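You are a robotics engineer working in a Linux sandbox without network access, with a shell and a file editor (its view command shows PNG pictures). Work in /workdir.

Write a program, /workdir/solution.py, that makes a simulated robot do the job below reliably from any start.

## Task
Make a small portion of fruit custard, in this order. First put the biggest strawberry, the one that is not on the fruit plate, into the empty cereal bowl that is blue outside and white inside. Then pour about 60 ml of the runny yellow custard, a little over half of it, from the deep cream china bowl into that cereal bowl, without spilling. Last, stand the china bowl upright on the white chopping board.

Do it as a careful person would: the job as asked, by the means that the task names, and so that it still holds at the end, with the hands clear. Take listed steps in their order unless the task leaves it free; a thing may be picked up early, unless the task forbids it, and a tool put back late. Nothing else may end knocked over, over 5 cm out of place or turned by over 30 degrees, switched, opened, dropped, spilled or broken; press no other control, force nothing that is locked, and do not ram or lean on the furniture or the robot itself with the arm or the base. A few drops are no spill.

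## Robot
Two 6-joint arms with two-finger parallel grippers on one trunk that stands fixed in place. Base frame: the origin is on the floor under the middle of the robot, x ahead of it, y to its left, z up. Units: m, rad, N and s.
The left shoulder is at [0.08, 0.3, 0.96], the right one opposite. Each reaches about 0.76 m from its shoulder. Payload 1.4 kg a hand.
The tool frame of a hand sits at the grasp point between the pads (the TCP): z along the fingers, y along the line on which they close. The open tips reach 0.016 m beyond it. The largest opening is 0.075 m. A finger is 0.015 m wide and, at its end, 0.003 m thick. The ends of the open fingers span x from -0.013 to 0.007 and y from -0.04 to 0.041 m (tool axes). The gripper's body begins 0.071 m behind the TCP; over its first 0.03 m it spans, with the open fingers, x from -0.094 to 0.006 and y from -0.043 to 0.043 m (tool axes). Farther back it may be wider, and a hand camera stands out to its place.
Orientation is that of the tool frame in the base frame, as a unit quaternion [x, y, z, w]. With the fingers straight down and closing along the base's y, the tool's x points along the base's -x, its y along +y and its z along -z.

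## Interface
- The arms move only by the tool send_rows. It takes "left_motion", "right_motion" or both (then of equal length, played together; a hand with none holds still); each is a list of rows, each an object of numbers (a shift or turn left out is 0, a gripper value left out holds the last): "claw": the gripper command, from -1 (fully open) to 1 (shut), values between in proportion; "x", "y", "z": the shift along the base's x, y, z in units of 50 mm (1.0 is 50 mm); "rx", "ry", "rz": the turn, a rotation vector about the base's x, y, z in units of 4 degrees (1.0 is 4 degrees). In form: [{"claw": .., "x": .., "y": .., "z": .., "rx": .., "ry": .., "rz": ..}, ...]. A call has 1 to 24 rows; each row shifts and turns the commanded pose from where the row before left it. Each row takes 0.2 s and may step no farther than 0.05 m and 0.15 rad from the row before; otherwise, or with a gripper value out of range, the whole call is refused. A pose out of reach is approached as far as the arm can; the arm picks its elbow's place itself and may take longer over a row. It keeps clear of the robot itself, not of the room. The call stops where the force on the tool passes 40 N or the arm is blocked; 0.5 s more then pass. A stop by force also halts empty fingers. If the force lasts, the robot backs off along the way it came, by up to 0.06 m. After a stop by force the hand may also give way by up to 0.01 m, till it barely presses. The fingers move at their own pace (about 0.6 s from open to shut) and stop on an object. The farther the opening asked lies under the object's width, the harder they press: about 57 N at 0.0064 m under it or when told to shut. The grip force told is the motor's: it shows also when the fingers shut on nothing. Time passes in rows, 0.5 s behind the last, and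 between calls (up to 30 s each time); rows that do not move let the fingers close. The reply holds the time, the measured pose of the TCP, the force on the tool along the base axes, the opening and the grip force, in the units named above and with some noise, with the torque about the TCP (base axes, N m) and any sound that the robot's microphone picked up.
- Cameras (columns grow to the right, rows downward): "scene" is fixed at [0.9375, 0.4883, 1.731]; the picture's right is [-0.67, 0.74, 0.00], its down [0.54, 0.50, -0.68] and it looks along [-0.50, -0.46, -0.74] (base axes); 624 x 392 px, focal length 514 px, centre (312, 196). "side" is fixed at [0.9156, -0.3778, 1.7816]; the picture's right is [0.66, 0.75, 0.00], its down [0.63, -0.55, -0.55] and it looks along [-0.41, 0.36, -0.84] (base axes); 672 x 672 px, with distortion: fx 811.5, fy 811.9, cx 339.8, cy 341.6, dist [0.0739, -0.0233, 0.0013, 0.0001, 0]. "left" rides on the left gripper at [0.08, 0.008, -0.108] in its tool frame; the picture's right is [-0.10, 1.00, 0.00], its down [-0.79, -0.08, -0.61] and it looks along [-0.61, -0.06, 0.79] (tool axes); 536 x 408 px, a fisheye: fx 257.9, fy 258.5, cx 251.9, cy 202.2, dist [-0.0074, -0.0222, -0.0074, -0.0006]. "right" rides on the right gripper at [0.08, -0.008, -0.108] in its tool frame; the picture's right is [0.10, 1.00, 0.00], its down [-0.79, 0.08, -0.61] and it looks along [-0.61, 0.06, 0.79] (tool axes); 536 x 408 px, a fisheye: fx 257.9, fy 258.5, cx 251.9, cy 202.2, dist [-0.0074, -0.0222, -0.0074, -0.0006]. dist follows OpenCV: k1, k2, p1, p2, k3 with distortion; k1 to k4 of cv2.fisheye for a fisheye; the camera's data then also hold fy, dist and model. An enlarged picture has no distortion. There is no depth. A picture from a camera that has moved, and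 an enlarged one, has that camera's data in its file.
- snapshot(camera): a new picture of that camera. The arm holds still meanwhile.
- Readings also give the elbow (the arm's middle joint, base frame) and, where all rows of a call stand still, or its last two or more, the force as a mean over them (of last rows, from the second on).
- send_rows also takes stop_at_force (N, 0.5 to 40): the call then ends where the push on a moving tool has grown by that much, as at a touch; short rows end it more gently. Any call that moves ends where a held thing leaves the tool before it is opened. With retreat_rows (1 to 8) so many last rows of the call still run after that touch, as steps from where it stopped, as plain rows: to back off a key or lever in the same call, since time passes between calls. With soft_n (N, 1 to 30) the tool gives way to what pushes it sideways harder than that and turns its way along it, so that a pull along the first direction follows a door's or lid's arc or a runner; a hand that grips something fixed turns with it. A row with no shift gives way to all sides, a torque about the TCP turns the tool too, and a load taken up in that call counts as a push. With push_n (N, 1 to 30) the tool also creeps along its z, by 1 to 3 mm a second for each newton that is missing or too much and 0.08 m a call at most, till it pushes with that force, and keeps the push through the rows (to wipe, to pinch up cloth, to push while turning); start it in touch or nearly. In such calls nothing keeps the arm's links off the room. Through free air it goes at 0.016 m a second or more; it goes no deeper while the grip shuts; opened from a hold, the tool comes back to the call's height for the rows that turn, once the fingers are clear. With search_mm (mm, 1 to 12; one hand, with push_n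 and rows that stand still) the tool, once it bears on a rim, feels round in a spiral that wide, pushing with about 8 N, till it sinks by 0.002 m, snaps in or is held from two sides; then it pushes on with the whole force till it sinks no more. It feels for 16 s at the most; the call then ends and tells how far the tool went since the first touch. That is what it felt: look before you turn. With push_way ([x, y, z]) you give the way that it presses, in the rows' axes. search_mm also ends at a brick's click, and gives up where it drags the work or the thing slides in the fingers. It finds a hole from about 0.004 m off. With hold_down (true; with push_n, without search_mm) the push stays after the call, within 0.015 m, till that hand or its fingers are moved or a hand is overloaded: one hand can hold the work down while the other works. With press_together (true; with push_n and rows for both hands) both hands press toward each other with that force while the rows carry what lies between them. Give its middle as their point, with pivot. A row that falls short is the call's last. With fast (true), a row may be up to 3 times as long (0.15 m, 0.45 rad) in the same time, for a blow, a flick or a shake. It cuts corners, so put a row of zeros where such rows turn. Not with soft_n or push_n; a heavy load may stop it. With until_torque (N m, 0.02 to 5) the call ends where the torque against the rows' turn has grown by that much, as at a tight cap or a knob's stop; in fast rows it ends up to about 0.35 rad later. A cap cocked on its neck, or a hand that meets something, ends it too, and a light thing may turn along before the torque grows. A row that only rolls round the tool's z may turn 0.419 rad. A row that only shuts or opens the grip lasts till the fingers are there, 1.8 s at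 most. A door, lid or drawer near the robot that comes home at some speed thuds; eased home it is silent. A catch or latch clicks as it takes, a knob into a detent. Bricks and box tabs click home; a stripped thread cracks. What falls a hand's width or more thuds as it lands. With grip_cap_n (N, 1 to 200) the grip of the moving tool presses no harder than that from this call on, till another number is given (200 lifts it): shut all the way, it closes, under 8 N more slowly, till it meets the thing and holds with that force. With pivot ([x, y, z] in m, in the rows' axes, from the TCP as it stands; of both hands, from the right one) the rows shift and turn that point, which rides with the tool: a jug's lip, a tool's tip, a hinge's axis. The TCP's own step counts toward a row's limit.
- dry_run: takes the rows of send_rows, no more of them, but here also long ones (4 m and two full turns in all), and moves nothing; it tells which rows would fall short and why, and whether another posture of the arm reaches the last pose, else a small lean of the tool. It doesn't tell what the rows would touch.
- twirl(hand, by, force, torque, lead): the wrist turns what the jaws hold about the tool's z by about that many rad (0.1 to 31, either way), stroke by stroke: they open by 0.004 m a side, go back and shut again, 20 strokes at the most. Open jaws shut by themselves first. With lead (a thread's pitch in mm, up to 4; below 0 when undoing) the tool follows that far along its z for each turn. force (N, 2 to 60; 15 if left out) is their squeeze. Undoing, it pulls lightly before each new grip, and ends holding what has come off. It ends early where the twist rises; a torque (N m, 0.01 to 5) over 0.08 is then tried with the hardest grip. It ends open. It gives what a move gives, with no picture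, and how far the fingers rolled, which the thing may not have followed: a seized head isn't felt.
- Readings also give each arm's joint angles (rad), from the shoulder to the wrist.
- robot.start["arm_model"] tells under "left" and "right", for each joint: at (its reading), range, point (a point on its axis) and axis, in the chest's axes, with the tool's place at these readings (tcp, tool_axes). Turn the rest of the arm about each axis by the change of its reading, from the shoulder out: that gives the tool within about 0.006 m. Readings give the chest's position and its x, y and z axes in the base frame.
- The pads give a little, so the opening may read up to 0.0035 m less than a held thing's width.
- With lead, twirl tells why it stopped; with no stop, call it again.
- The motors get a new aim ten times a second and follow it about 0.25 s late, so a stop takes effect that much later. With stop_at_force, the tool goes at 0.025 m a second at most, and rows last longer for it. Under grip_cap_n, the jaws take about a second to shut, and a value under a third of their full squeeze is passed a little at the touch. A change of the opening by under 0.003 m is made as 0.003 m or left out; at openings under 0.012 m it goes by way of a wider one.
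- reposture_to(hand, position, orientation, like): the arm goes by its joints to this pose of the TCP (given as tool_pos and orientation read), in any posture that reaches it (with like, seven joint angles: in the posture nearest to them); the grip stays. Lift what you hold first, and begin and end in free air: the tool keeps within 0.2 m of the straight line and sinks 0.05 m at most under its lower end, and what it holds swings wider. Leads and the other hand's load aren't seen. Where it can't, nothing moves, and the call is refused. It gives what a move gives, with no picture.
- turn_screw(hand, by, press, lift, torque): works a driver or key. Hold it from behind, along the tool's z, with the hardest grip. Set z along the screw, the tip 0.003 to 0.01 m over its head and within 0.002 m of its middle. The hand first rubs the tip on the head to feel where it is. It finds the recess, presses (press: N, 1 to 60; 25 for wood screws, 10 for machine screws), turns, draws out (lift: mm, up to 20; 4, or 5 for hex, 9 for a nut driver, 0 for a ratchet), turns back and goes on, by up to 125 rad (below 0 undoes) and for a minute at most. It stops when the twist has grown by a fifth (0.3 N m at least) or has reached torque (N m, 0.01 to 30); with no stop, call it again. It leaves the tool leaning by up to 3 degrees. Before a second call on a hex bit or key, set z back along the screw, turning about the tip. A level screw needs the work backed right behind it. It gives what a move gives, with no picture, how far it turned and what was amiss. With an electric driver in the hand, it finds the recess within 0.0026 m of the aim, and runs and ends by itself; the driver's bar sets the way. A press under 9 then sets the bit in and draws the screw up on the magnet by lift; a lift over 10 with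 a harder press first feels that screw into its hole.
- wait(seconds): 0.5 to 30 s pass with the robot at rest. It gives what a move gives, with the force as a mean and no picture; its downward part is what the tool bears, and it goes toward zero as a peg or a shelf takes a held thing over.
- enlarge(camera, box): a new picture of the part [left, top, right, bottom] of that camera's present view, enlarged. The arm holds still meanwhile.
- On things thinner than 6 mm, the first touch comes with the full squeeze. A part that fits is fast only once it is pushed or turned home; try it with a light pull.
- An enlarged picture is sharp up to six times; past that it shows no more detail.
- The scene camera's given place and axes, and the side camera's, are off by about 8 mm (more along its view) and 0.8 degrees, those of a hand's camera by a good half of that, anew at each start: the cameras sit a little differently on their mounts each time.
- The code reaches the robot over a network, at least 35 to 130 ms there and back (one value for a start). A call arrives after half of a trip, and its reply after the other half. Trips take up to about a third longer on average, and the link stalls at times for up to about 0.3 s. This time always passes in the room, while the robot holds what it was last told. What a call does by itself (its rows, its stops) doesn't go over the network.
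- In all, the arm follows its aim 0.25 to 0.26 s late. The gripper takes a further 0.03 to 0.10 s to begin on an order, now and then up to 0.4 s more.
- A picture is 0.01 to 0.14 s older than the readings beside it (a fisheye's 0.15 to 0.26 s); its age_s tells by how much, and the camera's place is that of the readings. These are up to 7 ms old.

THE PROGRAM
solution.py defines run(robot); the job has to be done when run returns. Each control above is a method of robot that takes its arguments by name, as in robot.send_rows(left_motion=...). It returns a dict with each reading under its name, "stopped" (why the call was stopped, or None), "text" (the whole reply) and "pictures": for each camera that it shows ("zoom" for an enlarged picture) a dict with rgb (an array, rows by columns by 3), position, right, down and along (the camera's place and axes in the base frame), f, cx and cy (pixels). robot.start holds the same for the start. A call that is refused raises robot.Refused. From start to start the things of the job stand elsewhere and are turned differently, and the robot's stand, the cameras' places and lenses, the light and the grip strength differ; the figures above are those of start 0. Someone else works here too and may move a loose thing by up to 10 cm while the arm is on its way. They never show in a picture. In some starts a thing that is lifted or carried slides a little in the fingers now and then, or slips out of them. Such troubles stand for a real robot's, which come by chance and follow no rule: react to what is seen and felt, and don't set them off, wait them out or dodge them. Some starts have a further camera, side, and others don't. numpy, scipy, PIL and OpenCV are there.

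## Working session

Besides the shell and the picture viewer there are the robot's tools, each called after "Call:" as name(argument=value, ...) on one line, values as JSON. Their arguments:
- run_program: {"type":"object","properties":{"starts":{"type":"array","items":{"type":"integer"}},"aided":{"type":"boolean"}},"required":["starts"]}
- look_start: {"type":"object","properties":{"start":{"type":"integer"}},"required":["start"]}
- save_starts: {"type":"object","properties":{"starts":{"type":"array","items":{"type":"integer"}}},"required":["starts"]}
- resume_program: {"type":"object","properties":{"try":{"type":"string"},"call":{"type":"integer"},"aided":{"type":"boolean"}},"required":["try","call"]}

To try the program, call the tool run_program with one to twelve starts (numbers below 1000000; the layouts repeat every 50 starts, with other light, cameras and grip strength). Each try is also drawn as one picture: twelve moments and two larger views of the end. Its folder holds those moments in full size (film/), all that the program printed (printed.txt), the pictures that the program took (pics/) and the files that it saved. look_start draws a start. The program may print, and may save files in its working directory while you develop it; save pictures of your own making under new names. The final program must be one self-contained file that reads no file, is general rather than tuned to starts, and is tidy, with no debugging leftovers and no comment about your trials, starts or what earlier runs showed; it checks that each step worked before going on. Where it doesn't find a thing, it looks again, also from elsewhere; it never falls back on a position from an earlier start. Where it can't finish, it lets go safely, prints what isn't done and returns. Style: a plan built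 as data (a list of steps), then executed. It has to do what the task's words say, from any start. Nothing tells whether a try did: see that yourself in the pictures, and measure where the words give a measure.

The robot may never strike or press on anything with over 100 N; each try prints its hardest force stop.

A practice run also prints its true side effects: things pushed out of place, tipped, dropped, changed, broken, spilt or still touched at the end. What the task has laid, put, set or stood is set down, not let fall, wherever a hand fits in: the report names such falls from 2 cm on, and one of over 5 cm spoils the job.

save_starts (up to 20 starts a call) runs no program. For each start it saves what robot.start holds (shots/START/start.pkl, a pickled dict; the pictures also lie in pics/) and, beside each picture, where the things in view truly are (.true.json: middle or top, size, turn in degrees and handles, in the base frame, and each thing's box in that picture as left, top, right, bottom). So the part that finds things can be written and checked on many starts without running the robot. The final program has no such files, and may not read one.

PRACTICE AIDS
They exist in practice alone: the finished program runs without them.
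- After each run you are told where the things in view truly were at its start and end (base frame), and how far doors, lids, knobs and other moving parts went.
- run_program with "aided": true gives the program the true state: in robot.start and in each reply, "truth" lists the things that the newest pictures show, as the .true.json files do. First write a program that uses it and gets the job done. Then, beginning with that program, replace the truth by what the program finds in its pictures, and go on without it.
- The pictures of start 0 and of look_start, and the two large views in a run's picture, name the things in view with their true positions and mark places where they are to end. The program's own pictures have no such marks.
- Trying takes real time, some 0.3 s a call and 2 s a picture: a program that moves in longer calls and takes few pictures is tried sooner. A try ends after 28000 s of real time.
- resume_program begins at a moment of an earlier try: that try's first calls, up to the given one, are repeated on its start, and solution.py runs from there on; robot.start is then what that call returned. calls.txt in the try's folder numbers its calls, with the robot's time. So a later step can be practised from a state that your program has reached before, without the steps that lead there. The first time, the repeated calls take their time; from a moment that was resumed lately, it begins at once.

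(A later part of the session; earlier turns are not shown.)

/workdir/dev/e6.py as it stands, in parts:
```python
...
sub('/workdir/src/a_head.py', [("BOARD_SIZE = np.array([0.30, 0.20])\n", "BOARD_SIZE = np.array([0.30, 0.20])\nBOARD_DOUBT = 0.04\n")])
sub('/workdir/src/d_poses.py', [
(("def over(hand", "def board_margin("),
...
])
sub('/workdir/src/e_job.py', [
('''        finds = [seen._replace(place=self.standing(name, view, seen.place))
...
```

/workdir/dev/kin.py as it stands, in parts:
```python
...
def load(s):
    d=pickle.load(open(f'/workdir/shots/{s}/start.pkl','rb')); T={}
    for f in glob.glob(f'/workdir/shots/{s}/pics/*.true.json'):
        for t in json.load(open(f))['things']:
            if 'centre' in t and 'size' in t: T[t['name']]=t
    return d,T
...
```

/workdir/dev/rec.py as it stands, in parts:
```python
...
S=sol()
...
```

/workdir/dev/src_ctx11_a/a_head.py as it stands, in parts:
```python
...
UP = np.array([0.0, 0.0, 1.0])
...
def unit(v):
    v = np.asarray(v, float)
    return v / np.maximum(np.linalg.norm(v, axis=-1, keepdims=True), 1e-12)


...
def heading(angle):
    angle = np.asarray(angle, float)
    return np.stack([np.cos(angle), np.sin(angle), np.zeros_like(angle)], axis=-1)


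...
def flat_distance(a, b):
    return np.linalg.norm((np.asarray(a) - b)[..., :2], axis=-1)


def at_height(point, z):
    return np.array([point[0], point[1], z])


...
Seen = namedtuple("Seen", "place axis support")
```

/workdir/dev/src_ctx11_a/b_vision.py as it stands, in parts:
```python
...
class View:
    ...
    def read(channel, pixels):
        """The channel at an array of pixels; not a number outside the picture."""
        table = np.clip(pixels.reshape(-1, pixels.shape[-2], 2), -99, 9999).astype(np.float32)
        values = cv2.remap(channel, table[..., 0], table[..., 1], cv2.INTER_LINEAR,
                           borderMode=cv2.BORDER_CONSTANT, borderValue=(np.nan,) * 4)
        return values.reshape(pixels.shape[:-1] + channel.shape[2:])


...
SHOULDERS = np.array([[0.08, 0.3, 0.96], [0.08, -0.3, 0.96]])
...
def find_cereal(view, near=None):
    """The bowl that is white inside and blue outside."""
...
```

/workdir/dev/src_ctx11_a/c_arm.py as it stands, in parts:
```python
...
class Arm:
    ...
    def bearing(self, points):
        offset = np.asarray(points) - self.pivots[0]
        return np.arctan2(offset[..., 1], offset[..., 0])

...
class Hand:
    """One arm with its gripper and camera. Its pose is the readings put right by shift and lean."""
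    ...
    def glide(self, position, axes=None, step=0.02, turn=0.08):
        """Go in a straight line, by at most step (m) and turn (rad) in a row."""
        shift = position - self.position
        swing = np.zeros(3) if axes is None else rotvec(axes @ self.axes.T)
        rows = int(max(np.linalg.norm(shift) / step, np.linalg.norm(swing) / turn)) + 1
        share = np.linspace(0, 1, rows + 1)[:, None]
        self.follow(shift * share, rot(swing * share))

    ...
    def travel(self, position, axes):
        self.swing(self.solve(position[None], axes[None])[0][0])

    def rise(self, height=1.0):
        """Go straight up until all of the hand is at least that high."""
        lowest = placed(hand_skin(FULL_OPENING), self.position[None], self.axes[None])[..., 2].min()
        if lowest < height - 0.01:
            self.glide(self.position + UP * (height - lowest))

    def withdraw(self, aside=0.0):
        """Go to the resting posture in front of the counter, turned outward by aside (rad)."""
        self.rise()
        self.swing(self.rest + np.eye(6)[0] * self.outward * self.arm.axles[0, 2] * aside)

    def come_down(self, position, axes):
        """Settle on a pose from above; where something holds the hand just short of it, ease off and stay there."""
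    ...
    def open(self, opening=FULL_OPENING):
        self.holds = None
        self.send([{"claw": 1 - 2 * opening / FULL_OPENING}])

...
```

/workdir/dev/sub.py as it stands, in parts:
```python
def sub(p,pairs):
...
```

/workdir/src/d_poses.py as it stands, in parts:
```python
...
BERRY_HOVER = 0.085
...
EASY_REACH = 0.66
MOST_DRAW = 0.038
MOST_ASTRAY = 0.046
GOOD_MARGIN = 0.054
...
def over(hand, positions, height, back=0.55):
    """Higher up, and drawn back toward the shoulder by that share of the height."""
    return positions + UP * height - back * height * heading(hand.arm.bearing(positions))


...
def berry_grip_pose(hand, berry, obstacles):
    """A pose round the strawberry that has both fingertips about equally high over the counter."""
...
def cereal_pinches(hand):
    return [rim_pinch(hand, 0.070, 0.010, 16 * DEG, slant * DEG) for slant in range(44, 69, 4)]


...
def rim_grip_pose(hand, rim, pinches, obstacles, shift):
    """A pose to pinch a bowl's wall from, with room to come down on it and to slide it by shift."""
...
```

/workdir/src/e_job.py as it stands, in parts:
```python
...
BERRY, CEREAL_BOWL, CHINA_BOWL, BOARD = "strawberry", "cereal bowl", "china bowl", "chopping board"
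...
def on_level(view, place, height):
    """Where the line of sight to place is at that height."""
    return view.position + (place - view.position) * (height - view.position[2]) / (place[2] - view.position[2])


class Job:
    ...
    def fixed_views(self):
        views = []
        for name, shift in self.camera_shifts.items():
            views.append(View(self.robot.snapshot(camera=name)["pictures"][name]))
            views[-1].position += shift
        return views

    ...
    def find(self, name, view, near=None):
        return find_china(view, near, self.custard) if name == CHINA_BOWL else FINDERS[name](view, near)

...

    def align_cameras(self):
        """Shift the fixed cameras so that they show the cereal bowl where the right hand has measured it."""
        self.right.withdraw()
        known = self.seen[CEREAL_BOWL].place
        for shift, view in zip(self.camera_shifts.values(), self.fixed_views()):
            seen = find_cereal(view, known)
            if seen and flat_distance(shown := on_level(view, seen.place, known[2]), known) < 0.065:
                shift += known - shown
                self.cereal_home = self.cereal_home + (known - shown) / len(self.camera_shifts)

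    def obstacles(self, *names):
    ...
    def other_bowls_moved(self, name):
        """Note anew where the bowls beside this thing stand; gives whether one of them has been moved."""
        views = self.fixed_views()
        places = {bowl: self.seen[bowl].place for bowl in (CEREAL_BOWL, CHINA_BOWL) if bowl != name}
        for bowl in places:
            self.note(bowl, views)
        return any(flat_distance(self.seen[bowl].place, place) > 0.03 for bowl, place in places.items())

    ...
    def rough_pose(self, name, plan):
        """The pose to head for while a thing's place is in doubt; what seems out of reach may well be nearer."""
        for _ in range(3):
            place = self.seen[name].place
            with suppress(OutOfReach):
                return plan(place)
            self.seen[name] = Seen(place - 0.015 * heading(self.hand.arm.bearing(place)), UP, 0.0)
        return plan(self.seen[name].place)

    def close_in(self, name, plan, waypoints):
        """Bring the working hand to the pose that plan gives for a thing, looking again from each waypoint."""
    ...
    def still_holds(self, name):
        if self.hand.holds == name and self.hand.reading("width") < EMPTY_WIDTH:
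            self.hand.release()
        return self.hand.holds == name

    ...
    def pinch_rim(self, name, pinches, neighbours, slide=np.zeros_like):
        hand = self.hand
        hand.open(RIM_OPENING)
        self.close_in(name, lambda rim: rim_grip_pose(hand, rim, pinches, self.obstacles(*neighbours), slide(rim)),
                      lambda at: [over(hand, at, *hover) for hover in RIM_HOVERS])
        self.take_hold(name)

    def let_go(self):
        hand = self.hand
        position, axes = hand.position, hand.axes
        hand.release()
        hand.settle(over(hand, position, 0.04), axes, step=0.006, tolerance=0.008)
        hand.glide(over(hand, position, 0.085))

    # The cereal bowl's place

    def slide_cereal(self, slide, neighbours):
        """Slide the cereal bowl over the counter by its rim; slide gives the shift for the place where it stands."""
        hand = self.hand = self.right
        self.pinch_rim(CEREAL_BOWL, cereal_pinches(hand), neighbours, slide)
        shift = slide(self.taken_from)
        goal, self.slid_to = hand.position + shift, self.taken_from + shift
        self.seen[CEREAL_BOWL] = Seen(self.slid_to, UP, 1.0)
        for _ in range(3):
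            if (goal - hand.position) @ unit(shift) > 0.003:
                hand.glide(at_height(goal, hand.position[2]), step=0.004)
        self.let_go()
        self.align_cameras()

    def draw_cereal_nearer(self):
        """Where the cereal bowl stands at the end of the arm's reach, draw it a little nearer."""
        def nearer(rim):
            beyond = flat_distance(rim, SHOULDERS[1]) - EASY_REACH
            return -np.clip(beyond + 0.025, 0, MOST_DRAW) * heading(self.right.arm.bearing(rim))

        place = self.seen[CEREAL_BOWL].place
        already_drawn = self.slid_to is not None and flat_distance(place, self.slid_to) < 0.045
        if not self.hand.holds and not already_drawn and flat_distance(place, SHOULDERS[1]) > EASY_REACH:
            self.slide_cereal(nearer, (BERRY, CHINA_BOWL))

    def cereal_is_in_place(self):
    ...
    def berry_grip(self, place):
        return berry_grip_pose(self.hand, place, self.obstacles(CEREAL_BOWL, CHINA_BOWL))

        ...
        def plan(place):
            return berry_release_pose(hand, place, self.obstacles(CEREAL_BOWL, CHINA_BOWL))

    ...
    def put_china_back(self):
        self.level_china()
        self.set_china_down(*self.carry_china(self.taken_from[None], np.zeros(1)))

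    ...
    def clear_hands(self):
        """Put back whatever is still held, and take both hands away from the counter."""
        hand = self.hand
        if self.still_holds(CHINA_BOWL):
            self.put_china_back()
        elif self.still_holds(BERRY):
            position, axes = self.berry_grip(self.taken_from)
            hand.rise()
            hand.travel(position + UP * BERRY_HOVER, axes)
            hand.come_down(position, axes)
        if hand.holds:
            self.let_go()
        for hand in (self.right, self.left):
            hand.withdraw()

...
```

```bash
cd /workdir && sed -n 1,75p runs/071_start70000/log.txt | cut -c1-190
```

```text
   0.0 cwd /workdir/runs/071_start70000
   0.0 STEP find the things call 0
   0.0      find_board 001_scene [588.0 332.0 912.0] tilt 90.0 sup 1.05
   0.0      find_berry 001_scene [525.2 -156.6 918.3] tilt 0.0 sup 1.00
   0.0      find_cereal 001_scene [671.3 -65.4 985.4] tilt 2.0 sup 1.00
   0.0      find_china 001_scene [581.2 -316.6 973.7] tilt 2.0 sup 1.00
   0.0 STEP result True
   0.0 STEP put the strawberry into the cereal bowl call 1
   0.0   before open [397.3 -297.5 885.1] w 0.0750   
   2.5     berry_grip_pose [523.4 -157.0 921.6] pitch 25 roll 0 rel [-1.6 -0.5 3.6]
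   6.6   swing (calls 4-4) right at [522.8 -155.6 1006.9] dq [ 0.   -0.01  0.01 -0.01 -0.   -0.  ]
   7.4   settle (calls 5-5) right to [523.4 -157.0 1006.6] miss [-0.4 0.5 0.1] [ 0.2 -0.1  0.1] elbow 0.85
   7.4      find_berry 006_right [505.9 -176.2 919.2] tilt 0.0 sup 1.00
   7.4   level_by (calls 7-6) right lean [0. 0. 0.] shift [0.0 0.0 -1.2]
   7.4     berry_grip_pose [504.6 -176.6 921.8] pitch 20 roll 0 rel [-1.3 -0.4 3.8]
   8.8   swing (calls 7-7) right at [505.5 -174.4 1008.9] dq [ 0.01  0.01 -0.02  0.01  0.   -0.  ]
   9.8   settle (calls 8-8) right to [504.6 -176.6 1006.8] miss [-0.2 -0.3 -2.3] [-0.2  0.5 -0. ] elbow 0.83
   9.8      find_berry 009_right [504.4 -177.0 917.8] tilt 0.0 sup 1.00
   9.8   level_by (calls 10-9) right lean [0. 0. 0.] shift [0.0 0.0 -1.0]
   9.8      find_cereal 010_scene [671.1 -65.1 984.9] tilt 2.2 sup 1.00
   9.8      find_china 010_scene [580.8 -316.6 973.0] tilt 1.7 sup 1.00
   9.8     berry_grip_pose [503.1 -177.4 921.8] pitch 20 roll 0 rel [-1.3 -0.4 3.8]
  13.9   settle (calls 11-12) right to [503.1 -177.4 961.8] miss [-0.7 -0.7 -0.8] [-0.1 -0.1 -0.1] elbow 1.13
  13.9      find_berry 013_right [504.7 -175.2 916.9] tilt 0.0 sup 1.00
  13.9   level_by (calls 14-13) right lean [0. 0. 0.] shift [0.0 0.0 0.1]
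  13.9      find_cereal 014_scene [671.2 -65.3 985.2] tilt 2.1 sup 1.00
  13.9      find_china 014_scene [580.9 -316.6 973.1] tilt 1.5 sup 1.00
  13.9     berry_grip_pose [503.4 -175.5 921.8] pitch 20 roll 0 rel [-1.3 -0.4 3.8]
  16.5   settle (calls 15-15) right to [503.4 -175.5 961.8] miss [-0.4 -1.7 0.8] [ 0.2 -0.1 -0.2] elbow 1.13
  19.1   come_down (calls 16-17) miss [0.4 0.3 0.4]
  22.8   shut (calls 18-18) right at [503.7 -175.0 922.2] width 0.0363 force 0.6
  22.8   before open [503.7 -175.0 922.2] w 0.0363   
  27.1   shut (calls 20-20) right at [503.7 -175.0 922.1] width 0.0363 force 0.8
  27.1   before open [503.7 -175.0 922.1] w 0.0363   
  31.3   shut (calls 22-22) right at [503.6 -175.0 921.9] width 0.0357 force 2.3
  33.6     berry_release_pose [684.8 -50.3 932.2] pitch 54 roll 0 rel [19.3 7.7 -35.8]
  36.8    WIDTH call 24 send_rows 0.0357 -> 0.0048 [0.603, -0.1038, 1.02]
  36.8    ! call 24 stopped in row 5 (right hand): the held thing left the tool; the commanded pose is now the measured one ['stopped in row 5 (right hand): the held thing left the tool; the
  38.9    WIDTH call 25 wait 0.0048 -> 0.0 [0.6032, -0.1043, 1.0198]
  38.9   X swing Trouble('the right arm was stopped: stopped in row 5 (right hand): the held thing left the tool; the commanded pose is now the measured one')
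  38.9   before open [603.2 -104.3 1019.9] w 0.0000   
  40.0    WIDTH call 26 send_rows 0.0 -> 0.0299 [0.6031, -0.1041, 1.0198]
  42.4   swing (calls 27-27) right at [370.9 -296.5 1029.9] dq [ 0.    0.01 -0.01 -0.01  0.    0.  ]
  50.1   shut (calls 29-29) left at [305.9 302.5 1004.7] width 0.0000 force 0.1
  54.8   swing (calls 30-30) left at [640.5 56.6 1165.1] dq [-0.    0.02 -0.06  0.05  0.02 -0.01]
  54.8      find_cereal 031_left [646.4 -85.5 996.2] tilt 5.0 sup 1.00
  54.8   level_by (calls 32-31) left lean [-2.5 -3.4  2.7] shift [0.0 0.0 -16.5]
  54.8      fit_cereal 032_left [644.4 -71.4 963.7] tilt 0.7 sup 0.97
  54.8      berry_in 032_left False
  56.4   swing (calls 33-33) right at [367.3 -297.4 1030.6] dq [ 0.  0. -0.  0.  0.  0.]
  56.4      find_berry 034_scene [666.2 -159.9 918.1] tilt 0.0 sup 1.00
  56.4      find_cereal 034_scene [671.2 -65.1 984.7] tilt 2.1 sup 1.00
  56.4      find_china 034_scene [581.0 -316.6 973.4] tilt 1.9 sup 1.00
  56.4   before open [367.3 -297.4 1030.6] w 0.0299   
  59.0     berry_grip_pose [634.3 -168.3 920.6] pitch 50 roll 0 rel [-2.6 -1.7 2.6]
  62.0   swing (calls 36-36) right at [632.6 -170.5 1010.2] dq [-0.   -0.01  0.01 -0.   -0.    0.  ]
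  62.8   settle (calls 37-37) right to [634.3 -168.3 1005.6] miss [-0.0 -0.0 0.1] [-0.  -0.1  0.2] elbow 0.95
  62.8      find_berry 038_right [646.8 -174.1 917.4] tilt 0.0 sup 1.00
  62.8   level_by (calls 39-38) right lean [0. 0. 0.] shift [0.0 0.0 0.6]
  62.8      find_cereal 039_scene [671.4 -65.2 985.3] tilt 2.1 sup 0.93
  62.8      find_china 039_scene [581.1 -316.8 973.5] tilt 1.5 sup 1.00
  62.8     berry_grip_pose [644.2 -175.7 920.6] pitch 50 roll 0 rel [-2.6 -1.6 2.6]
  69.7   settle (calls 40-44) right to [644.2 -175.7 960.6] miss [1.2 -1.3 -3.9] [-0.2  0.1 -0.3] elbow 1.08 trail [0.9 5.2 10.2] [2.1 4.8 8.9] [4.3 0.4 6.9] [3.2 -1.5 5.1]
  69.7      find_berry 045_right [645.2 -174.0 911.5] tilt 0.0 sup 1.00
  69.7   level_by (calls 46-45) right lean [0. 0. 0.] shift [0.0 0.0 7.1]
  69.7      find_cereal 046_scene [663.5 -80.8 995.6] tilt 13.9 sup 0.89
  69.7      find_china 046_scene [581.5 -317.2 974.8] tilt 2.1 sup 0.97
  75.0   swing (calls 48-48) right at [372.9 -296.0 1034.7] dq [ 0.01  0.02 -0.01 -0.01  0.   -0.01]
  75.0      find_cereal 049_left [629.1 -101.7 966.6] tilt 0.4 sup 1.00
  75.0   level_by (calls 50-49) left lean [-2.1 -3.2  2.8] shift [0.0 0.0 -15.6]
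  76.7   shut (calls 50-50) left at [640.7 56.0 1149.5] width 0.0000 force 0.1
  77.9   swing (calls 51-51) left at [626.5 2.0 1139.1] dq [ 0.   -0.04  0.08 -0.05 -0.    0.  ]
  77.9      find_cereal 052_left [630.9 -103.3 973.3] tilt 0.2 sup 1.00
  77.9   level_by (calls 53-52) left lean [-2.3 -3.3  2.7] shift [0.0 0.0 -20.8]
  77.9      fit_cereal 053_left [630.7 -104.1 961.3] tilt 0.2 sup 0.97
```

View /workdir/runs/071_start70000/film.png

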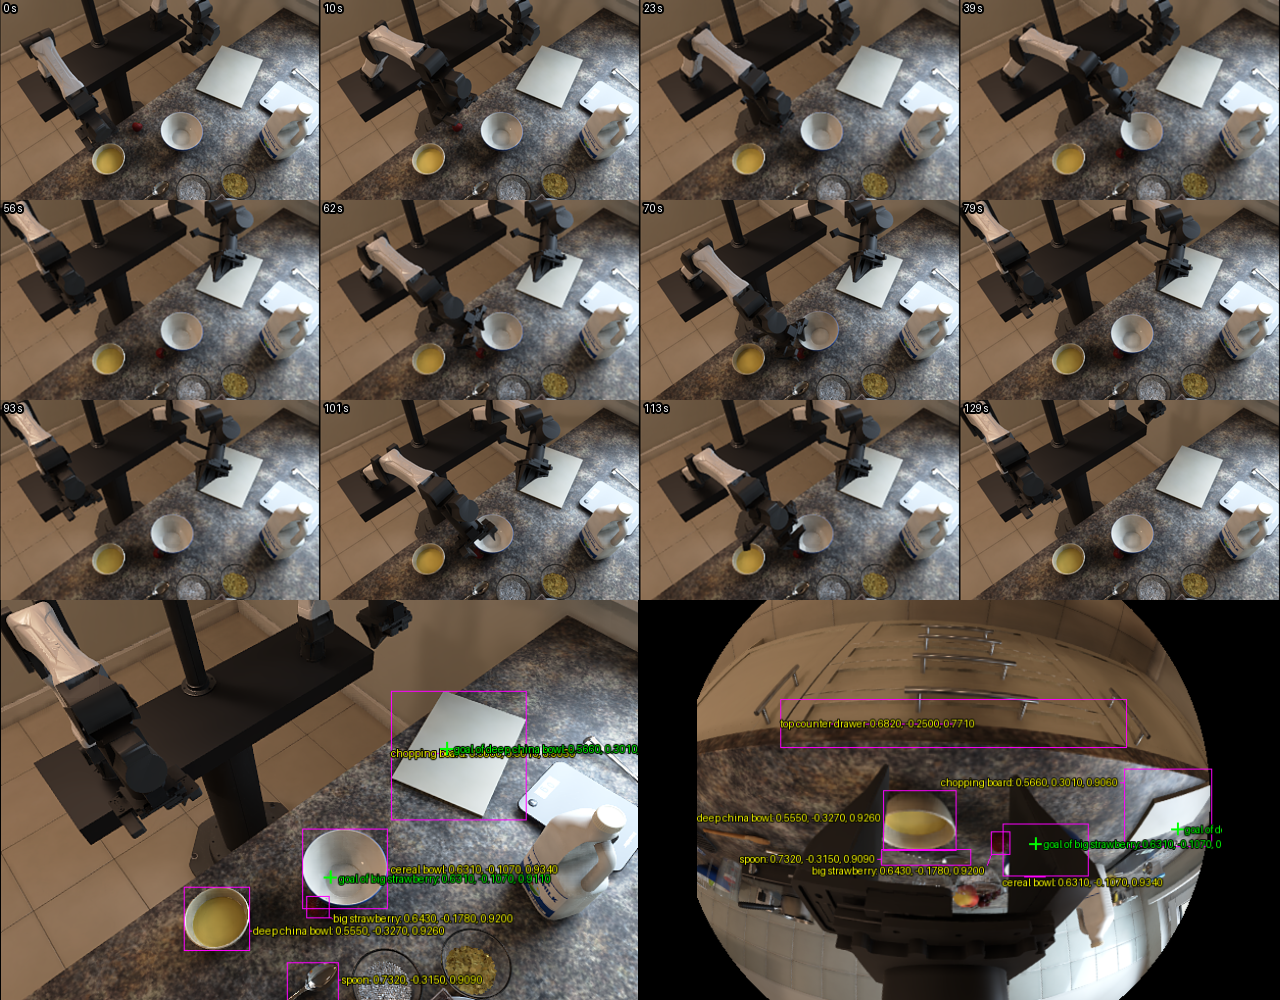

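```bash
cd /workdir && for f in runs/0[2-7]*/log.txt; do awk -v f=$f '/STEP pour/{exit} /held thing left|not in the fingers/&&/ X /{print f, $1, $3}' $f; done; sed -n 1,95p runs/071_start300676/log.txt | cut -c1-170
```

```text
runs/022_start325/log.txt 57.4 come_down
runs/025_start325/log.txt 65.5 swing
runs/025_start325/log.txt 66.3 swing
runs/027_start2409/log.txt 44.6 settle
runs/027_start2409/log.txt 44.6 come_down
runs/030_start5720/log.txt 35.0 swing
runs/071_start70000/log.txt 38.9 swing
   0.0 cwd /workdir/runs/071_start300676
   0.0 STEP find the things call 0
   0.0      find_board 001_scene [608.0 300.0 912.0] tilt 90.0 sup 0.76
   0.0      find_berry 001_scene [551.1 -20.0 917.3] tilt 0.0 sup 1.00
   0.0      find_cereal 001_scene [680.7 2.1 989.1] tilt 1.7 sup 0.99
   0.0      find_china 001_scene [542.8 -189.9 988.3] tilt 1.6 sup 0.94
   0.0 STEP result True
   0.0 STEP put the strawberry into the cereal bowl call 1
   0.0   before open [396.6 -299.2 884.3] w 0.0749   
   2.7     rim_grip_pose [655.0 -46.8 958.0] pitch 57 roll 16 rel [-29.7 -63.4 -10.0]
   7.8   swing (calls 4-4) right at [590.7 -76.1 1042.9] dq [-0.   -0.01 -0.    0.01 -0.01 -0.01]
   8.7   settle (calls 5-5) right to [592.4 -73.4 1038.0] miss [0.8 -0.7 0.9] [ 0.4 -0.2 -0.3] elbow 1.02
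   8.7      find_cereal 006_right [695.8 3.1 963.8] tilt 0.6 sup 0.90
   8.7   level_by (calls 7-6) right lean [-0.3 -0.   0.5] shift [0.0 0.0 3.0]
   8.7      find_china 007_scene [542.9 -189.4 987.1] tilt 1.6 sup 1.00
   8.7     rim_grip_pose [698.0 -66.3 958.0] pitch 57 roll 16 rel [1.9 -70.0 -10.0]
  12.9   settle (calls 8-9) right to [669.1 -76.9 1014.0] miss [1.4 1.2 1.2] [ 0.2 -0.1 -0. ] elbow 0.75
  12.9      find_cereal 010_right [696.6 3.8 967.7] tilt 0.9 sup 0.75
  12.9   level_by (calls 11-10) right lean [-0.3 -0.8 -0. ] shift [0.0 0.0 3.4]
  12.9      find_china 011_scene [542.9 -189.5 987.1] tilt 1.4 sup 1.00
  12.9     rim_grip_pose [703.9 -66.2 958.0] pitch 65 roll 16 rel [6.7 -69.7 -10.0]
  15.9   settle (calls 12-13) right to [675.0 -76.7 1014.0] miss [0.5 0.7 -1.3] [-0.1  0.2 -0.1] elbow 1.02
  18.9   come_down (calls 14-15) miss [0.3 -0.5 -0.4]
  20.4    WIDTH call 16 send_rows 0.0379 -> 0.005 [0.7052, -0.0656, 0.9562]
  20.4   shut (calls 16-16) right at [705.2 -65.6 959.6] width 0.0050 force 53.9
  24.2   before open [670.5 -82.3 960.2] w 0.0050   
  25.2    WIDTH call 19 send_rows 0.005 -> 0.035 [0.6693, -0.0837, 0.9541]
  28.3   settle (calls 20-21) right to [649.8 -89.7 1000.2] miss [-1.4 -1.6 -5.1] [-0.3  0.8  0.2] elbow 1.36
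  32.3   swing (calls 23-23) right at [371.5 -299.0 1046.0] dq [-0.    0.   -0.05  0.02 -0.    0.  ]
  32.3      find_cereal 024_scene [647.1 -13.5 988.6] tilt 1.6 sup 0.96
  32.3   align_cameras (calls 23-24) scene[12.6 -13.3 0.0]
  33.2   swing (calls 25-25) right at [363.3 -299.6 1032.9] dq [-0.   -0.    0.    0.01 -0.   -0.01]
  33.2      find_berry 026_scene [563.8 -33.8 917.5] tilt 0.0 sup 1.00
  33.2      find_cereal 026_scene [659.6 -26.8 988.7] tilt 1.6 sup 0.95
  33.2      find_china 026_scene [555.4 -203.3 988.6] tilt 1.9 sup 1.00
  33.2   before open [363.3 -299.6 1032.9] w 0.0350   
  35.4     berry_grip_pose [561.1 -35.0 920.8] pitch 45 roll 0 rel [-2.7 -0.9 2.8]
  38.3   swing (calls 28-28) right at [556.0 -35.4 1010.2] dq [ 0.   -0.02  0.02  0.   -0.   -0.  ]
  39.1   settle (calls 29-29) right to [561.1 -35.0 1005.8] miss [-0.5 0.5 0.3] [0.  0.1 0.2] elbow 0.98
  39.1      find_berry 030_right [560.5 -31.6 919.6] tilt 0.0 sup 1.00
  39.1   level_by (calls 31-30) right lean [-0.3 -0.8 -0. ] shift [0.0 0.0 1.8]
  39.1      find_cereal 031_scene [741.4 16.2 991.1] tilt 1.6 sup 0.94
  39.1      find_china 031_scene [555.6 -201.5 984.2] tilt 0.9 sup 0.99
  39.1     berry_grip_pose [558.0 -32.9 920.8] pitch 45 roll 0 rel [-2.5 -1.3 2.8]
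  41.4   swing (calls 32-32) right at [561.7 -30.2 1001.3] dq [ 0.    0.02 -0.01 -0.01  0.01  0.01]
  43.0   settle (calls 33-34) right to [558.0 -32.9 1005.8] miss [0.1 -0.4 1.7] [-0.1 -0.2 -0.1] elbow 1.02
  43.0      find_berry 035_right [560.9 -32.3 917.8] tilt 0.0 sup 1.00
  43.0   level_by (calls 36-35) right lean [-0.3 -0.8 -0. ] shift [0.0 0.0 2.0]
  43.0      find_cereal 036_scene [741.4 16.4 990.7] tilt 1.5 sup 0.94
  43.0      find_china 036_scene [555.6 -201.6 984.5] tilt 1.0 sup 1.00
  43.0     berry_grip_pose [558.4 -33.6 920.8] pitch 45 roll 0 rel [-2.5 -1.3 2.8]
  45.9   settle (calls 37-37) right to [558.4 -33.6 960.8] miss [-1.0 -0.9 0.9] [-0.2  0.3 -0.1] elbow 1.21
  45.9      find_berry 038_right [561.6 -32.2 916.3] tilt 0.0 sup 1.00
  45.9   level_by (calls 39-38) right lean [-0.3 -0.8 -0. ] shift [0.0 0.0 3.7]
  45.9      find_cereal 039_scene [741.3 16.4 990.7] tilt 1.7 sup 0.94
  45.9      find_china 039_scene [555.4 -202.3 985.8] tilt 1.2 sup 0.99
  45.9     berry_grip_pose [559.1 -33.6 920.8] pitch 45 roll 0 rel [-2.5 -1.3 2.8]
  48.0   settle (calls 40-40) right to [559.1 -33.6 960.8] miss [-0.3 -1.1 2.1] [-0.1  0.   0.2] elbow 1.21
  50.7   come_down (calls 41-42) miss [-0.0 -0.0 -2.2]
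  54.3   shut (calls 43-43) right at [559.2 -32.8 918.1] width 0.0370 force 4.3
  56.4     berry_release_pose [695.7 8.0 962.4] pitch 66 roll 0 rel [-10.5 -5.1 -5.6]
  60.0   swing (calls 46-46) right at [656.6 -7.7 1037.1] dq [ 0.   -0.01 -0.    0.02  0.    0.  ]
  60.8   settle (calls 47-47) right to [660.7 -9.0 1033.0] miss [0.4 -0.3 1.9] [ 0.2 -0.  -0. ] elbow 0.81
  60.8      find_cereal 048_right [747.8 32.9 967.9] tilt 0.6 sup 0.75
  60.8   level_by (calls 49-48) right lean [-0.1 -0.4 -0.4] shift [0.0 0.0 4.3]
  60.8     berry_release_pose [696.7 7.5 962.4] pitch 66 roll 0 rel [-10.5 -5.1 -5.6]
  63.5   swing (calls 49-49) right at [663.8 -9.0 1036.6] dq [ 0.    0.01 -0.02  0.    0.   -0.01]
  65.9   settle (calls 50-52) right to [661.7 -9.4 1033.0] miss [0.4 0.1 1.4] [ 0.   0.1 -0.1] elbow 0.81 trail [1.8 0.2 -4.5] [0.6 0.1 -5.5]
  65.9      find_cereal 053_right [747.3 32.6 968.0] tilt 0.5 sup 0.85
  65.9   level_by (calls 54-53) right lean [-0.3 -0.7 -0. ] shift [0.0 0.0 3.8]
  65.9     berry_release_pose [696.4 8.5 962.4] pitch 66 roll 0 rel [-10.5 -5.1 -5.6]
  68.4   swing (calls 54-54) right at [661.8 -8.7 1036.7] dq [-0.   -0.   -0.01  0.01 -0.    0.01]
  69.8   settle (calls 55-55) right to [661.5 -8.4 1033.0] miss [0.2 -0.2 -1.2] [0.2 0.  0.1] elbow 0.82
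  69.8      find_cereal 056_right [747.9 34.0 967.0] tilt 0.3 sup 0.85
  69.8   level_by (calls 57-56) right lean [-0.3 -1.   0.1] shift [0.0 0.0 4.5]
  69.8     berry_release_pose [697.0 9.5 962.4] pitch 66 roll 0 rel [-10.5 -5.1 -5.6]
  72.4   swing (calls 57-57) right at [660.8 -8.0 1035.4] dq [-0.   -0.01  0.01 -0.   -0.01 -0.  ]
  73.1   settle (calls 58-58) right to [662.1 -7.4 1033.0] miss [-0.8 -1.0 2.2] [ 0.  -0.2 -0.1] elbow 0.80
  73.1      find_cereal 059_right [746.8 35.5 968.7] tilt 0.4 sup 0.82
  73.1   level_by (calls 60-59) right lean [-0.3 -0.6 -0.1] shift [0.0 0.0 4.4]
  73.1     berry_release_pose [695.6 10.3 962.4] pitch 66 roll 0 rel [-10.5 -5.1 -5.6]
  75.7   swing (calls 60-60) right at [662.1 -8.0 1032.0] dq [ 0.    0.01 -0.02  0.02  0.01 -0.  ]
  79.2   settle (calls 61-64) right to [660.8 -6.8 1033.0] miss [-0.1 0.5 0.2] [-0.1  0.3  0. ] elbow 0.81 trail [2.8 0.1 -4.3] [0.8 0.4 -5.5] [-0.2 0.5 -5.4]
  79.2      find_cereal 065_right [746.5 35.5 968.2] tilt 0.3 sup 0.83
  79.2   level_by (calls 66-65) right lean [-0.3 -0.8  0.1] shift [0.0 0.0 3.8]
  79.2     berry_release_pose [695.7 10.9 962.4] pitch 66 roll 0 rel [-10.5 -5.1 -5.6]
  81.8   swing (calls 66-66) right at [660.7 -6.3 1033.1] dq [-0. -0.  0. -0. -0.  0.]
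  82.6   settle (calls 67-67) right to [660.8 -6.1 1033.0] miss [-0.3 -0.4 0.3] [0.  0.1 0. ] elbow 0.81
  82.6      find_cereal 068_right [746.6 35.9 968.0] tilt 0.1 sup 0.83
  82.6   level_by (calls 69-68) right lean [-0.4 -0.8  0.1] shift [0.0 0.0 3.9]
  82.6     berry_release_pose [695.7 11.0 962.4] pitch 66 roll 0 rel [-10.5 -5.1 -5.6]
  85.2   swing (calls 69-69) right at [660.8 -5.6 1035.0] dq [-0. -0. -0.  0. -0.  0.]
  86.0   settle (calls 70-70) right to [660.8 -6.1 1033.0] miss [0.4 0.2 2.9] [ 0.3 -0.3 -0. ] elbow 0.81
  86.0      find_cereal 071_right [747.1 35.4 968.5] tilt 0.1 sup 0.82
  86.0   level_by (calls 72-71) right lean [-0.3 -0.7  0.1] shift [0.0 0.0 3.5]
```

View /workdir/runs/071_start300676/film.png

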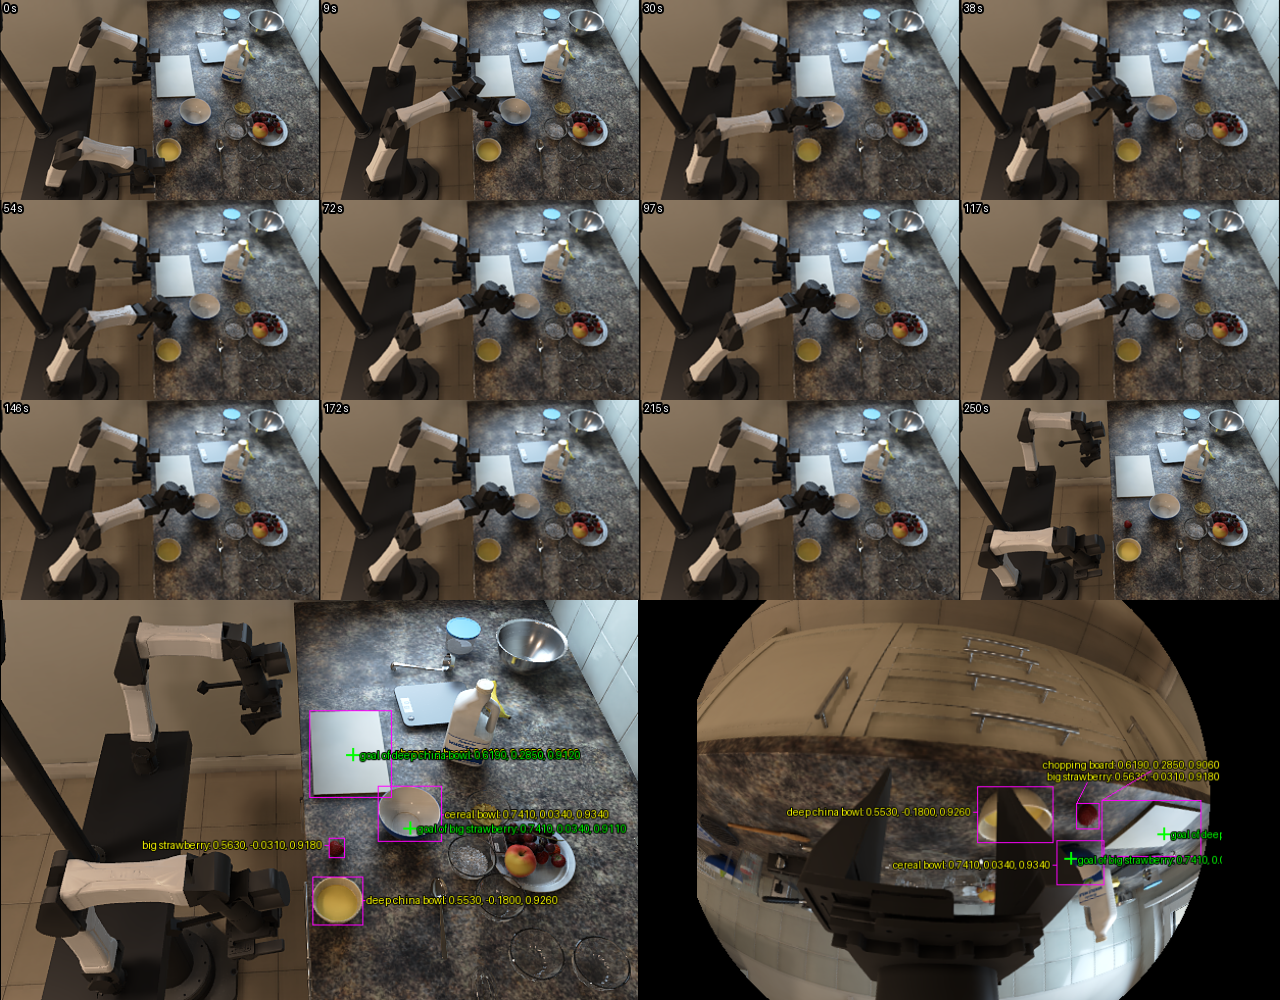

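```bash
cd /workdir && for s in 970459 671326 571275; do echo $s; grep -E "STEP|find_cereal [0-9]+_scene|align|shut .*right" runs/071_start$s/log.txt | cut -c1-130 | awk '/find_cereal/{k=$4 $5; if(substr(k,1,4)==p) next; p=substr(k,1,4)} {print}' | grep -v "STEP result"; done
```

```text
970459
   0.0 STEP find the things call 0
   0.0      find_cereal 001_scene [676.2 -81.2 987.6] tilt 1.9 sup 1.00
   0.0 STEP put the strawberry into the cereal bowl call 1
   7.2      find_cereal 007_scene [675.2 -79.0 989.1] tilt 1.8 sup 1.00
  21.1   shut (calls 17-17) right at [516.1 -134.4 922.5] width 0.0363 force 2.4
  44.0      find_cereal 036_scene [674.4 -82.0 985.2] tilt 2.5 sup 1.00
  57.0 STEP pour 60 ml of custard into the cereal bowl call 42
  64.2      find_cereal 049_scene None
  75.2   shut (calls 56-56) right at [597.4 -401.8 935.9] width 0.0063 force 59.8
 129.7 STEP stand the china bowl on the chopping board call 109
 176.7      find_cereal 144_scene [684.9 -49.5 985.0] tilt 2.3 sup 1.00
 212.9 STEP leave the cereal bowl in its place call 175
 212.9 STEP clear the hands call 175
671326
   0.0 STEP find the things call 0
   0.0      find_cereal 001_scene [685.1 -14.7 971.2] tilt 0.7 sup 1.00
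   0.0 STEP put the strawberry into the cereal bowl call 1
  18.7   shut (calls 17-17) right at [667.9 -59.5 961.4] width 0.0054 force 53.8
  31.1      find_cereal 026_scene [657.6 -34.0 973.1] tilt 0.9 sup 1.00
  31.1   align_cameras (calls 25-26) scene[6.8 15.7 0.0]
  31.9      find_cereal 028_scene [664.4 -18.2 973.0] tilt 0.9 sup 1.00
  38.7      find_cereal 033_scene [680.9 -90.4 975.3] tilt 0.5 sup 0.99
  54.4   shut (calls 46-46) right at [559.7 -26.8 918.5] width 0.0390 force 1.0
  58.5   shut (calls 48-48) right at [559.8 -26.9 918.2] width 0.0392 force 0.7
  62.5   shut (calls 50-50) right at [559.8 -28.2 918.4] width 0.0392 force 0.3
  66.6   shut (calls 52-52) right at [559.7 -28.4 918.4] width 0.0392 force 0.6
  70.7   shut (calls 54-54) right at [559.2 -28.5 918.4] width 0.0392 force 0.5
 107.6 STEP pour 60 ml of custard into the cereal bowl call 81
 113.7      find_cereal 088_scene [683.2 -90.4 973.8] tilt 0.5 sup 0.99
 122.8   shut (calls 96-96) right at [545.0 -227.3 935.1] width 0.0072 force 53.8
 203.3 STEP stand the china bowl on the chopping board call 173
 313.3 STEP leave the cereal bowl in its place call 260
 328.7   shut (calls 274-274) right at [669.8 -150.4 960.6] width 0.0044 force 53.4
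 341.9      find_cereal 282_scene [693.3 -30.5 972.4] tilt 0.6 sup 1.00
 341.9   align_cameras (calls 281-282) scene[8.6 19.6 0.0]
 341.9      find_cereal 283_scene [692.4 -25.6 972.4] tilt 0.6 sup 1.00
 341.9 STEP clear the hands call 283
571275
   0.0 STEP find the things call 0
   0.0      find_cereal 001_scene [675.7 36.9 976.4] tilt 0.7 sup 1.00
   0.0 STEP put the strawberry into the cereal bowl call 1
  21.0   shut (calls 17-17) right at [684.4 -45.3 955.2] width 0.0096 force 52.1
  33.7      find_cereal 025_scene [640.6 24.7 981.9] tilt 0.3 sup 1.00
  33.7   align_cameras (calls 24-25) scene[7.7 -8.8 0.0]
  34.6      find_cereal 027_scene [648.2 16.0 982.1] tilt 0.3 sup 1.00
  41.2      find_cereal 032_scene [647.1 17.2 984.2] tilt 0.5 sup 1.00
  54.1   shut (calls 41-41) right at [572.8 -128.3 923.4] width 0.0354 force 4.2
  77.9      find_cereal 059_scene [653.7 19.7 981.1] tilt 0.6 sup 1.00
  90.6 STEP pour 60 ml of custard into the cereal bowl call 65
  96.8      find_cereal 072_scene None
 105.8   shut (calls 80-80) right at [426.2 -251.0 935.0] width 0.0069 force 51.8
 192.8 STEP stand the china bowl on the chopping board call 163
 230.7 STEP leave the cereal bowl in its place call 187
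 230.7      find_cereal 188_scene [646.1 22.5 981.2] tilt 0.5 sup 1.00
 230.7 STEP clear the hands call 189
```

```bash
cd /workdir && cat > /tmp/e.py <<'E'
import sys; sys.path.insert(0,'dev')
from sub import sub
sub('src/d_poses.py',[
('''MOST_DRAW = 0.038
''','''PINCH_REACH = 0.72
SMALL_DRAW = 0.038
'''),
])
sub('src/e_job.py',[
('''    def align_cameras(self):
        """Shift the fixed cameras so that they show the cereal bowl where the right hand has measured it."""
        self.right.withdraw()
        known = self.seen[CEREAL_BOWL].place
        for shift, view in zip(self.camera_shifts.values(), self.fixed_views()):
            seen = find_cereal(view, known)
            if seen and flat_distance(shown := on_level(view, seen.place, known[2]), known) < 0.065:
                shift += known - shown
                self.cereal_home = self.cereal_home + (known - shown) / len(self.camera_shifts)
''','''    def align(self, views, name):
        """Shift the fixed cameras, and these views of theirs, so that they show a thing where a hand measured it."""
        known = self.seen[name].place
        for shift, view in zip(self.camera_shifts.values(), views):
            seen = self.find(name, view, known)
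            if seen and flat_distance(shown := on_level(view, seen.place, known[2]), known) < 0.065:
                shift += known - shown
                view.position += known - shown
                self.cereal_home = self.cereal_home + (known - shown) / len(views)

    def align_cameras(self):
        self.hand.withdraw()
        self.align(self.fixed_views(), CEREAL_BOWL)
'''),
('''        views = self.fixed_views()
        places = {''','''        views = self.fixed_views()
        if name == BERRY:
            self.align(views, BERRY)
        places = {'''),
('''        for _ in range(3):
            place = self.seen[name].place
            with suppress(OutOfReach):
                return plan(place)
            self.seen[name] = Seen(place - 0.015 * heading(self.hand.arm.bearing(place)), UP, 0.0)
        return plan(self.seen[name].place)
''','''        place = self.seen[name].place
        for _ in range(3):
            with suppress(OutOfReach):
                return plan(place)
            place = place - 0.015 * heading(self.hand.arm.bearing(place))
        return plan(place)
'''),
('''        hand.glide(over(hand, position, 0.085))

''','''        hand.glide(over(hand, position, 0.085))

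    def put_back(self):
        """Put whatever is held back where it was taken from."""
        hand = self.hand
        if self.still_holds(CHINA_BOWL):
            self.put_china_back()
        elif self.still_holds(BERRY):
            position, axes = self.berry_grip(self.taken_from)
            hand.rise()
            hand.travel(position + UP * BERRY_HOVER, axes)
            hand.come_down(position, axes)
        if hand.holds:
            self.let_go()

'''),
('''        hand = self.hand = self.right
        self.pinch_rim(CEREAL_BOWL, cereal_pinches(hand), neighbours, slide)
        shift = slide(self.taken_from)
        goal, self.slid_to = hand.position + shift, self.taken_from + shift
        self.seen[CEREAL_BOWL] = Seen(self.slid_to, UP, 1.0)
        for _ in range(3):
            if (goal - hand.position) @ unit(shift) > 0.003:
                hand.glide(at_height(goal, hand.position[2]), step=0.004)
        self.let_go()
        self.align_cameras()

    def draw_cereal_nearer(self):
        """Where the cereal bowl stands at the end of the arm's reach, draw it a little nearer."""
        def nearer(rim):
            beyond = flat_distance(rim, SHOULDERS[1]) - EASY_REACH
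            return -np.clip(beyond + 0.025, 0, MOST_DRAW) * heading(self.right.arm.bearing(rim))

        place = self.seen[CEREAL_BOWL].place
        already_drawn = self.slid_to is not None and flat_distance(place, self.slid_to) < 0.045
        if not self.hand.holds and not already_drawn and flat_distance(place, SHOULDERS[1]) > EASY_REACH:
            self.slide_cereal(nearer, (BERRY, CHINA_BOWL))
''','''        from_left, from_right = flat_distance(SHOULDERS, self.seen[CEREAL_BOWL].place)
        hand = self.left if from_right > max(from_left, PINCH_REACH) else self.right
        if hand is self.left:
            self.right.withdraw()
        self.hand, self.watched = hand, None
        self.left.withdraw()
        try:
            self.pinch_rim(CEREAL_BOWL, cereal_pinches(hand), neighbours, slide)
            shift = slide(self.taken_from)
            goal, self.slid_to = hand.position + shift, self.taken_from + shift
            self.seen[CEREAL_BOWL] = Seen(self.slid_to, UP, 1.0)
            for _ in range(3):
                if (goal - hand.position) @ unit(shift) > 0.003:
                    hand.glide(at_height(goal, hand.position[2]), step=0.004)
        finally:
            self.put_back()
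            hand.withdraw()
            self.hand = self.right
        self.align(self.fixed_views(), CEREAL_BOWL)

    def draw_cereal_nearer(self):
        """Where the cereal bowl stands at the end of the right arm's reach, draw it a little nearer."""
        def nearer(rim):
            beyond = flat_distance(rim, SHOULDERS[1]) - EASY_REACH
            return -np.clip(SMALL_DRAW, beyond - 0.02, max(beyond + 0.025, 0)) * heading(self.right.arm.bearing(rim))

        place = self.seen[CEREAL_BOWL].place
        already_drawn = self.slid_to is not None and flat_distance(place, self.slid_to) < 0.03
        if not already_drawn and flat_distance(place, SHOULDERS[1]) > EASY_REACH:
            self.put_back()
            self.slide_cereal(nearer, (BERRY, CHINA_BOWL, BOARD))
'''),
('''        """Put back whatever is still held, and take both hands away from the counter."""
        hand = self.hand
        if self.still_holds(CHINA_BOWL):
            self.put_china_back()
        elif self.still_holds(BERRY):
            position, axes = self.berry_grip(self.taken_from)
            hand.rise()
            hand.travel(position + UP * BERRY_HOVER, axes)
            hand.come_down(position, axes)
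        if hand.holds:
            self.let_go()
        for hand''','''        self.put_back()
        for hand'''),
])
E
python3 /tmp/e.py && sh dev/build.sh dev && cat > dev/t87.py <<'E'
from rec import *
from kin import load
from multiprocessing import Pool
class R:
    def __init__(s,d): s.start=d
d,T=load(26); h=S.Hand(R(d),'right',dict(d)); l=S.Hand(R(d),'left',dict(d)); B=S.bowl_obstacle
def ok(f):
    try: f(); return True
    except S.Trouble: return False
def pinch(y):
    o='y %.2f '%y
    for x in np.arange(0.66,0.83,0.01):
        c=np.array([x,y,S.CEREAL_Z]); dl,dr=S.flat_distance(S.SHOULDERS,c); sh=-np.clip(.038,dr-.68,max(dr-.635,0))*S.heading(h.arm.bearing(c))
        o+=' %.0f:%s%s'%(dr*1000,'R' if ok(lambda:S.rim_grip_pose(h,c,S.cereal_pinches(h),[],sh)) else '-','L' if ok(lambda:S.rim_grip_pose(l,c,S.cereal_pinches(l),[],sh)) else '-')
    return o
def berry(a):
    o='dir %4d '%a
    for cer in (np.array([.6,-.09,S.CEREAL_Z]),np.array([.65,-.05,S.CEREAL_Z])):
        for r in (0.07,0.08,0.09,0.10,0.11,0.12,0.14):
            b=S.at_height(cer+r*S.heading(h.arm.bearing(cer)+a*S.DEG),S.BERRY_Z)
            o+=' %s'%('+' if ok(lambda:S.berry_grip_pose(h,b,[B(S.CEREAL,cer)])) else '-')
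        o+=' |'
    return o
if __name__=='__main__':
    p=Pool(2)
    for o in p.map(pinch,[-0.15,-0.05,0.0,0.05,0.1]): print(o)
    for o in p.map(berry,range(-180,180,30)): print(o)
E
cd dev && time python3 t87.py
```

```text
1707 solution.py
y -0.15  599:R- 609:R- 618:R- 628:R- 638:R- 648:R- 657:R- 667:R- 677:R- 687:R- 696:R- 706:R- 716:R- 726:-- 735:-- 745:-- 755:--
y -0.05  632:RL 641:RL 650:RL 659:RL 669:RL 678:RL 687:R- 696:R- 706:R- 715:R- 724:R- 734:-- 743:-- 753:-- 762:-- 772:-- 781:--
y 0.00  653:RL 662:RL 671:RL 680:RL 689:RL 698:RL 707:RL 716:RL 725:RL 734:-- 743:-- 752:-- 762:-- 771:-- 780:-- 789:-- 798:--
y 0.05  677:RL 686:RL 695:RL 703:RL 712:RL 721:RL 729:-L 738:-L 747:-L 756:-L 765:-L 774:-- 783:-- 792:-- 801:-- 810:-- 819:--
y 0.10  705:RL 713:RL 721:RL 729:-L 738:-L 746:-L 755:-L 763:-L 772:-L 780:-L 789:-L 798:-L 806:-- 815:-- 824:-- 832:-- 841:--
dir -180  + + + + + + + | - + + + + + + |
dir -150  + - + + + + + | - - + + + + + |
dir -120  + - + + + + + | + - - + + + + |
dir  -90  + - - - - + + | - - - - - - - |
dir  -60  - - - - - - - | - - - - - - - |
dir  -30  - - - - - - - | - - - - - - - |
dir    0  - - - - - - - | - - - - - - - |
dir   30  - - - - - - - | - - - - - - - |
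dir   60  - - - - - - - | - - - - - - - |
dir   90  + - - - - + + | - - - - - - - |
dir  120  + - + + + + + | + - - + + + + |
dir  150  + - + + + + + | - - + + + + + |
real	0m10.858s
user	0m17.227s
sys	0m0.200s
```

```bash
cd /workdir && cat > dev/t88.py <<'E'
import glob,re,numpy as np,collections
ev=collections.defaultdict(list); cnt=collections.Counter()
for f in sorted(glob.glob('runs/0[2-9]*/log.txt')):
    L=open(f).read().split('\n'); st=int(re.search(r'start(\d+)',f)[1])
    if not any('STEP find' in l for l in L): continue
    cnt[st%50]+=1
    def track(name,stop):
        P=[]
        for l in L:
            if stop and re.search(stop,l): break
            m=re.search(name+r' \d+_(scene|side|right) \[([-\d.]+) ([-\d.]+)',l)
            if m: P.append(np.array([float(m[2]),float(m[3])]))
        return P
    for name,stop,lim in (('find_berry',r'shut .*right.*width 0.0[23]',42),('find_china',r'shut .*right at \[[-\d.]+ [-\d.]+ 9[23]\d\.\d\] width 0.00',45),('find_board',None,45)):
        P=track(name,stop)
        if len(P)>1 and np.linalg.norm(P[-1]-P[0])>lim: ev[st%50].append('%s %s %s'%(f[5:-8],name[5:],(P[-1]-P[0]).round()))
for k in sorted(ev): print(k,cnt[k],ev[k])
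print(sum(cnt.values()))
E
python3 dev/t88.py
```

```text
9 7 ['027_start2409 board [104.   0.]', '042_start695509 board [-8. 48.]']
20 4 ['021_start20 china [ 33. -44.]']
24 6 ['022_start224 china [372. 182.]']
176
```

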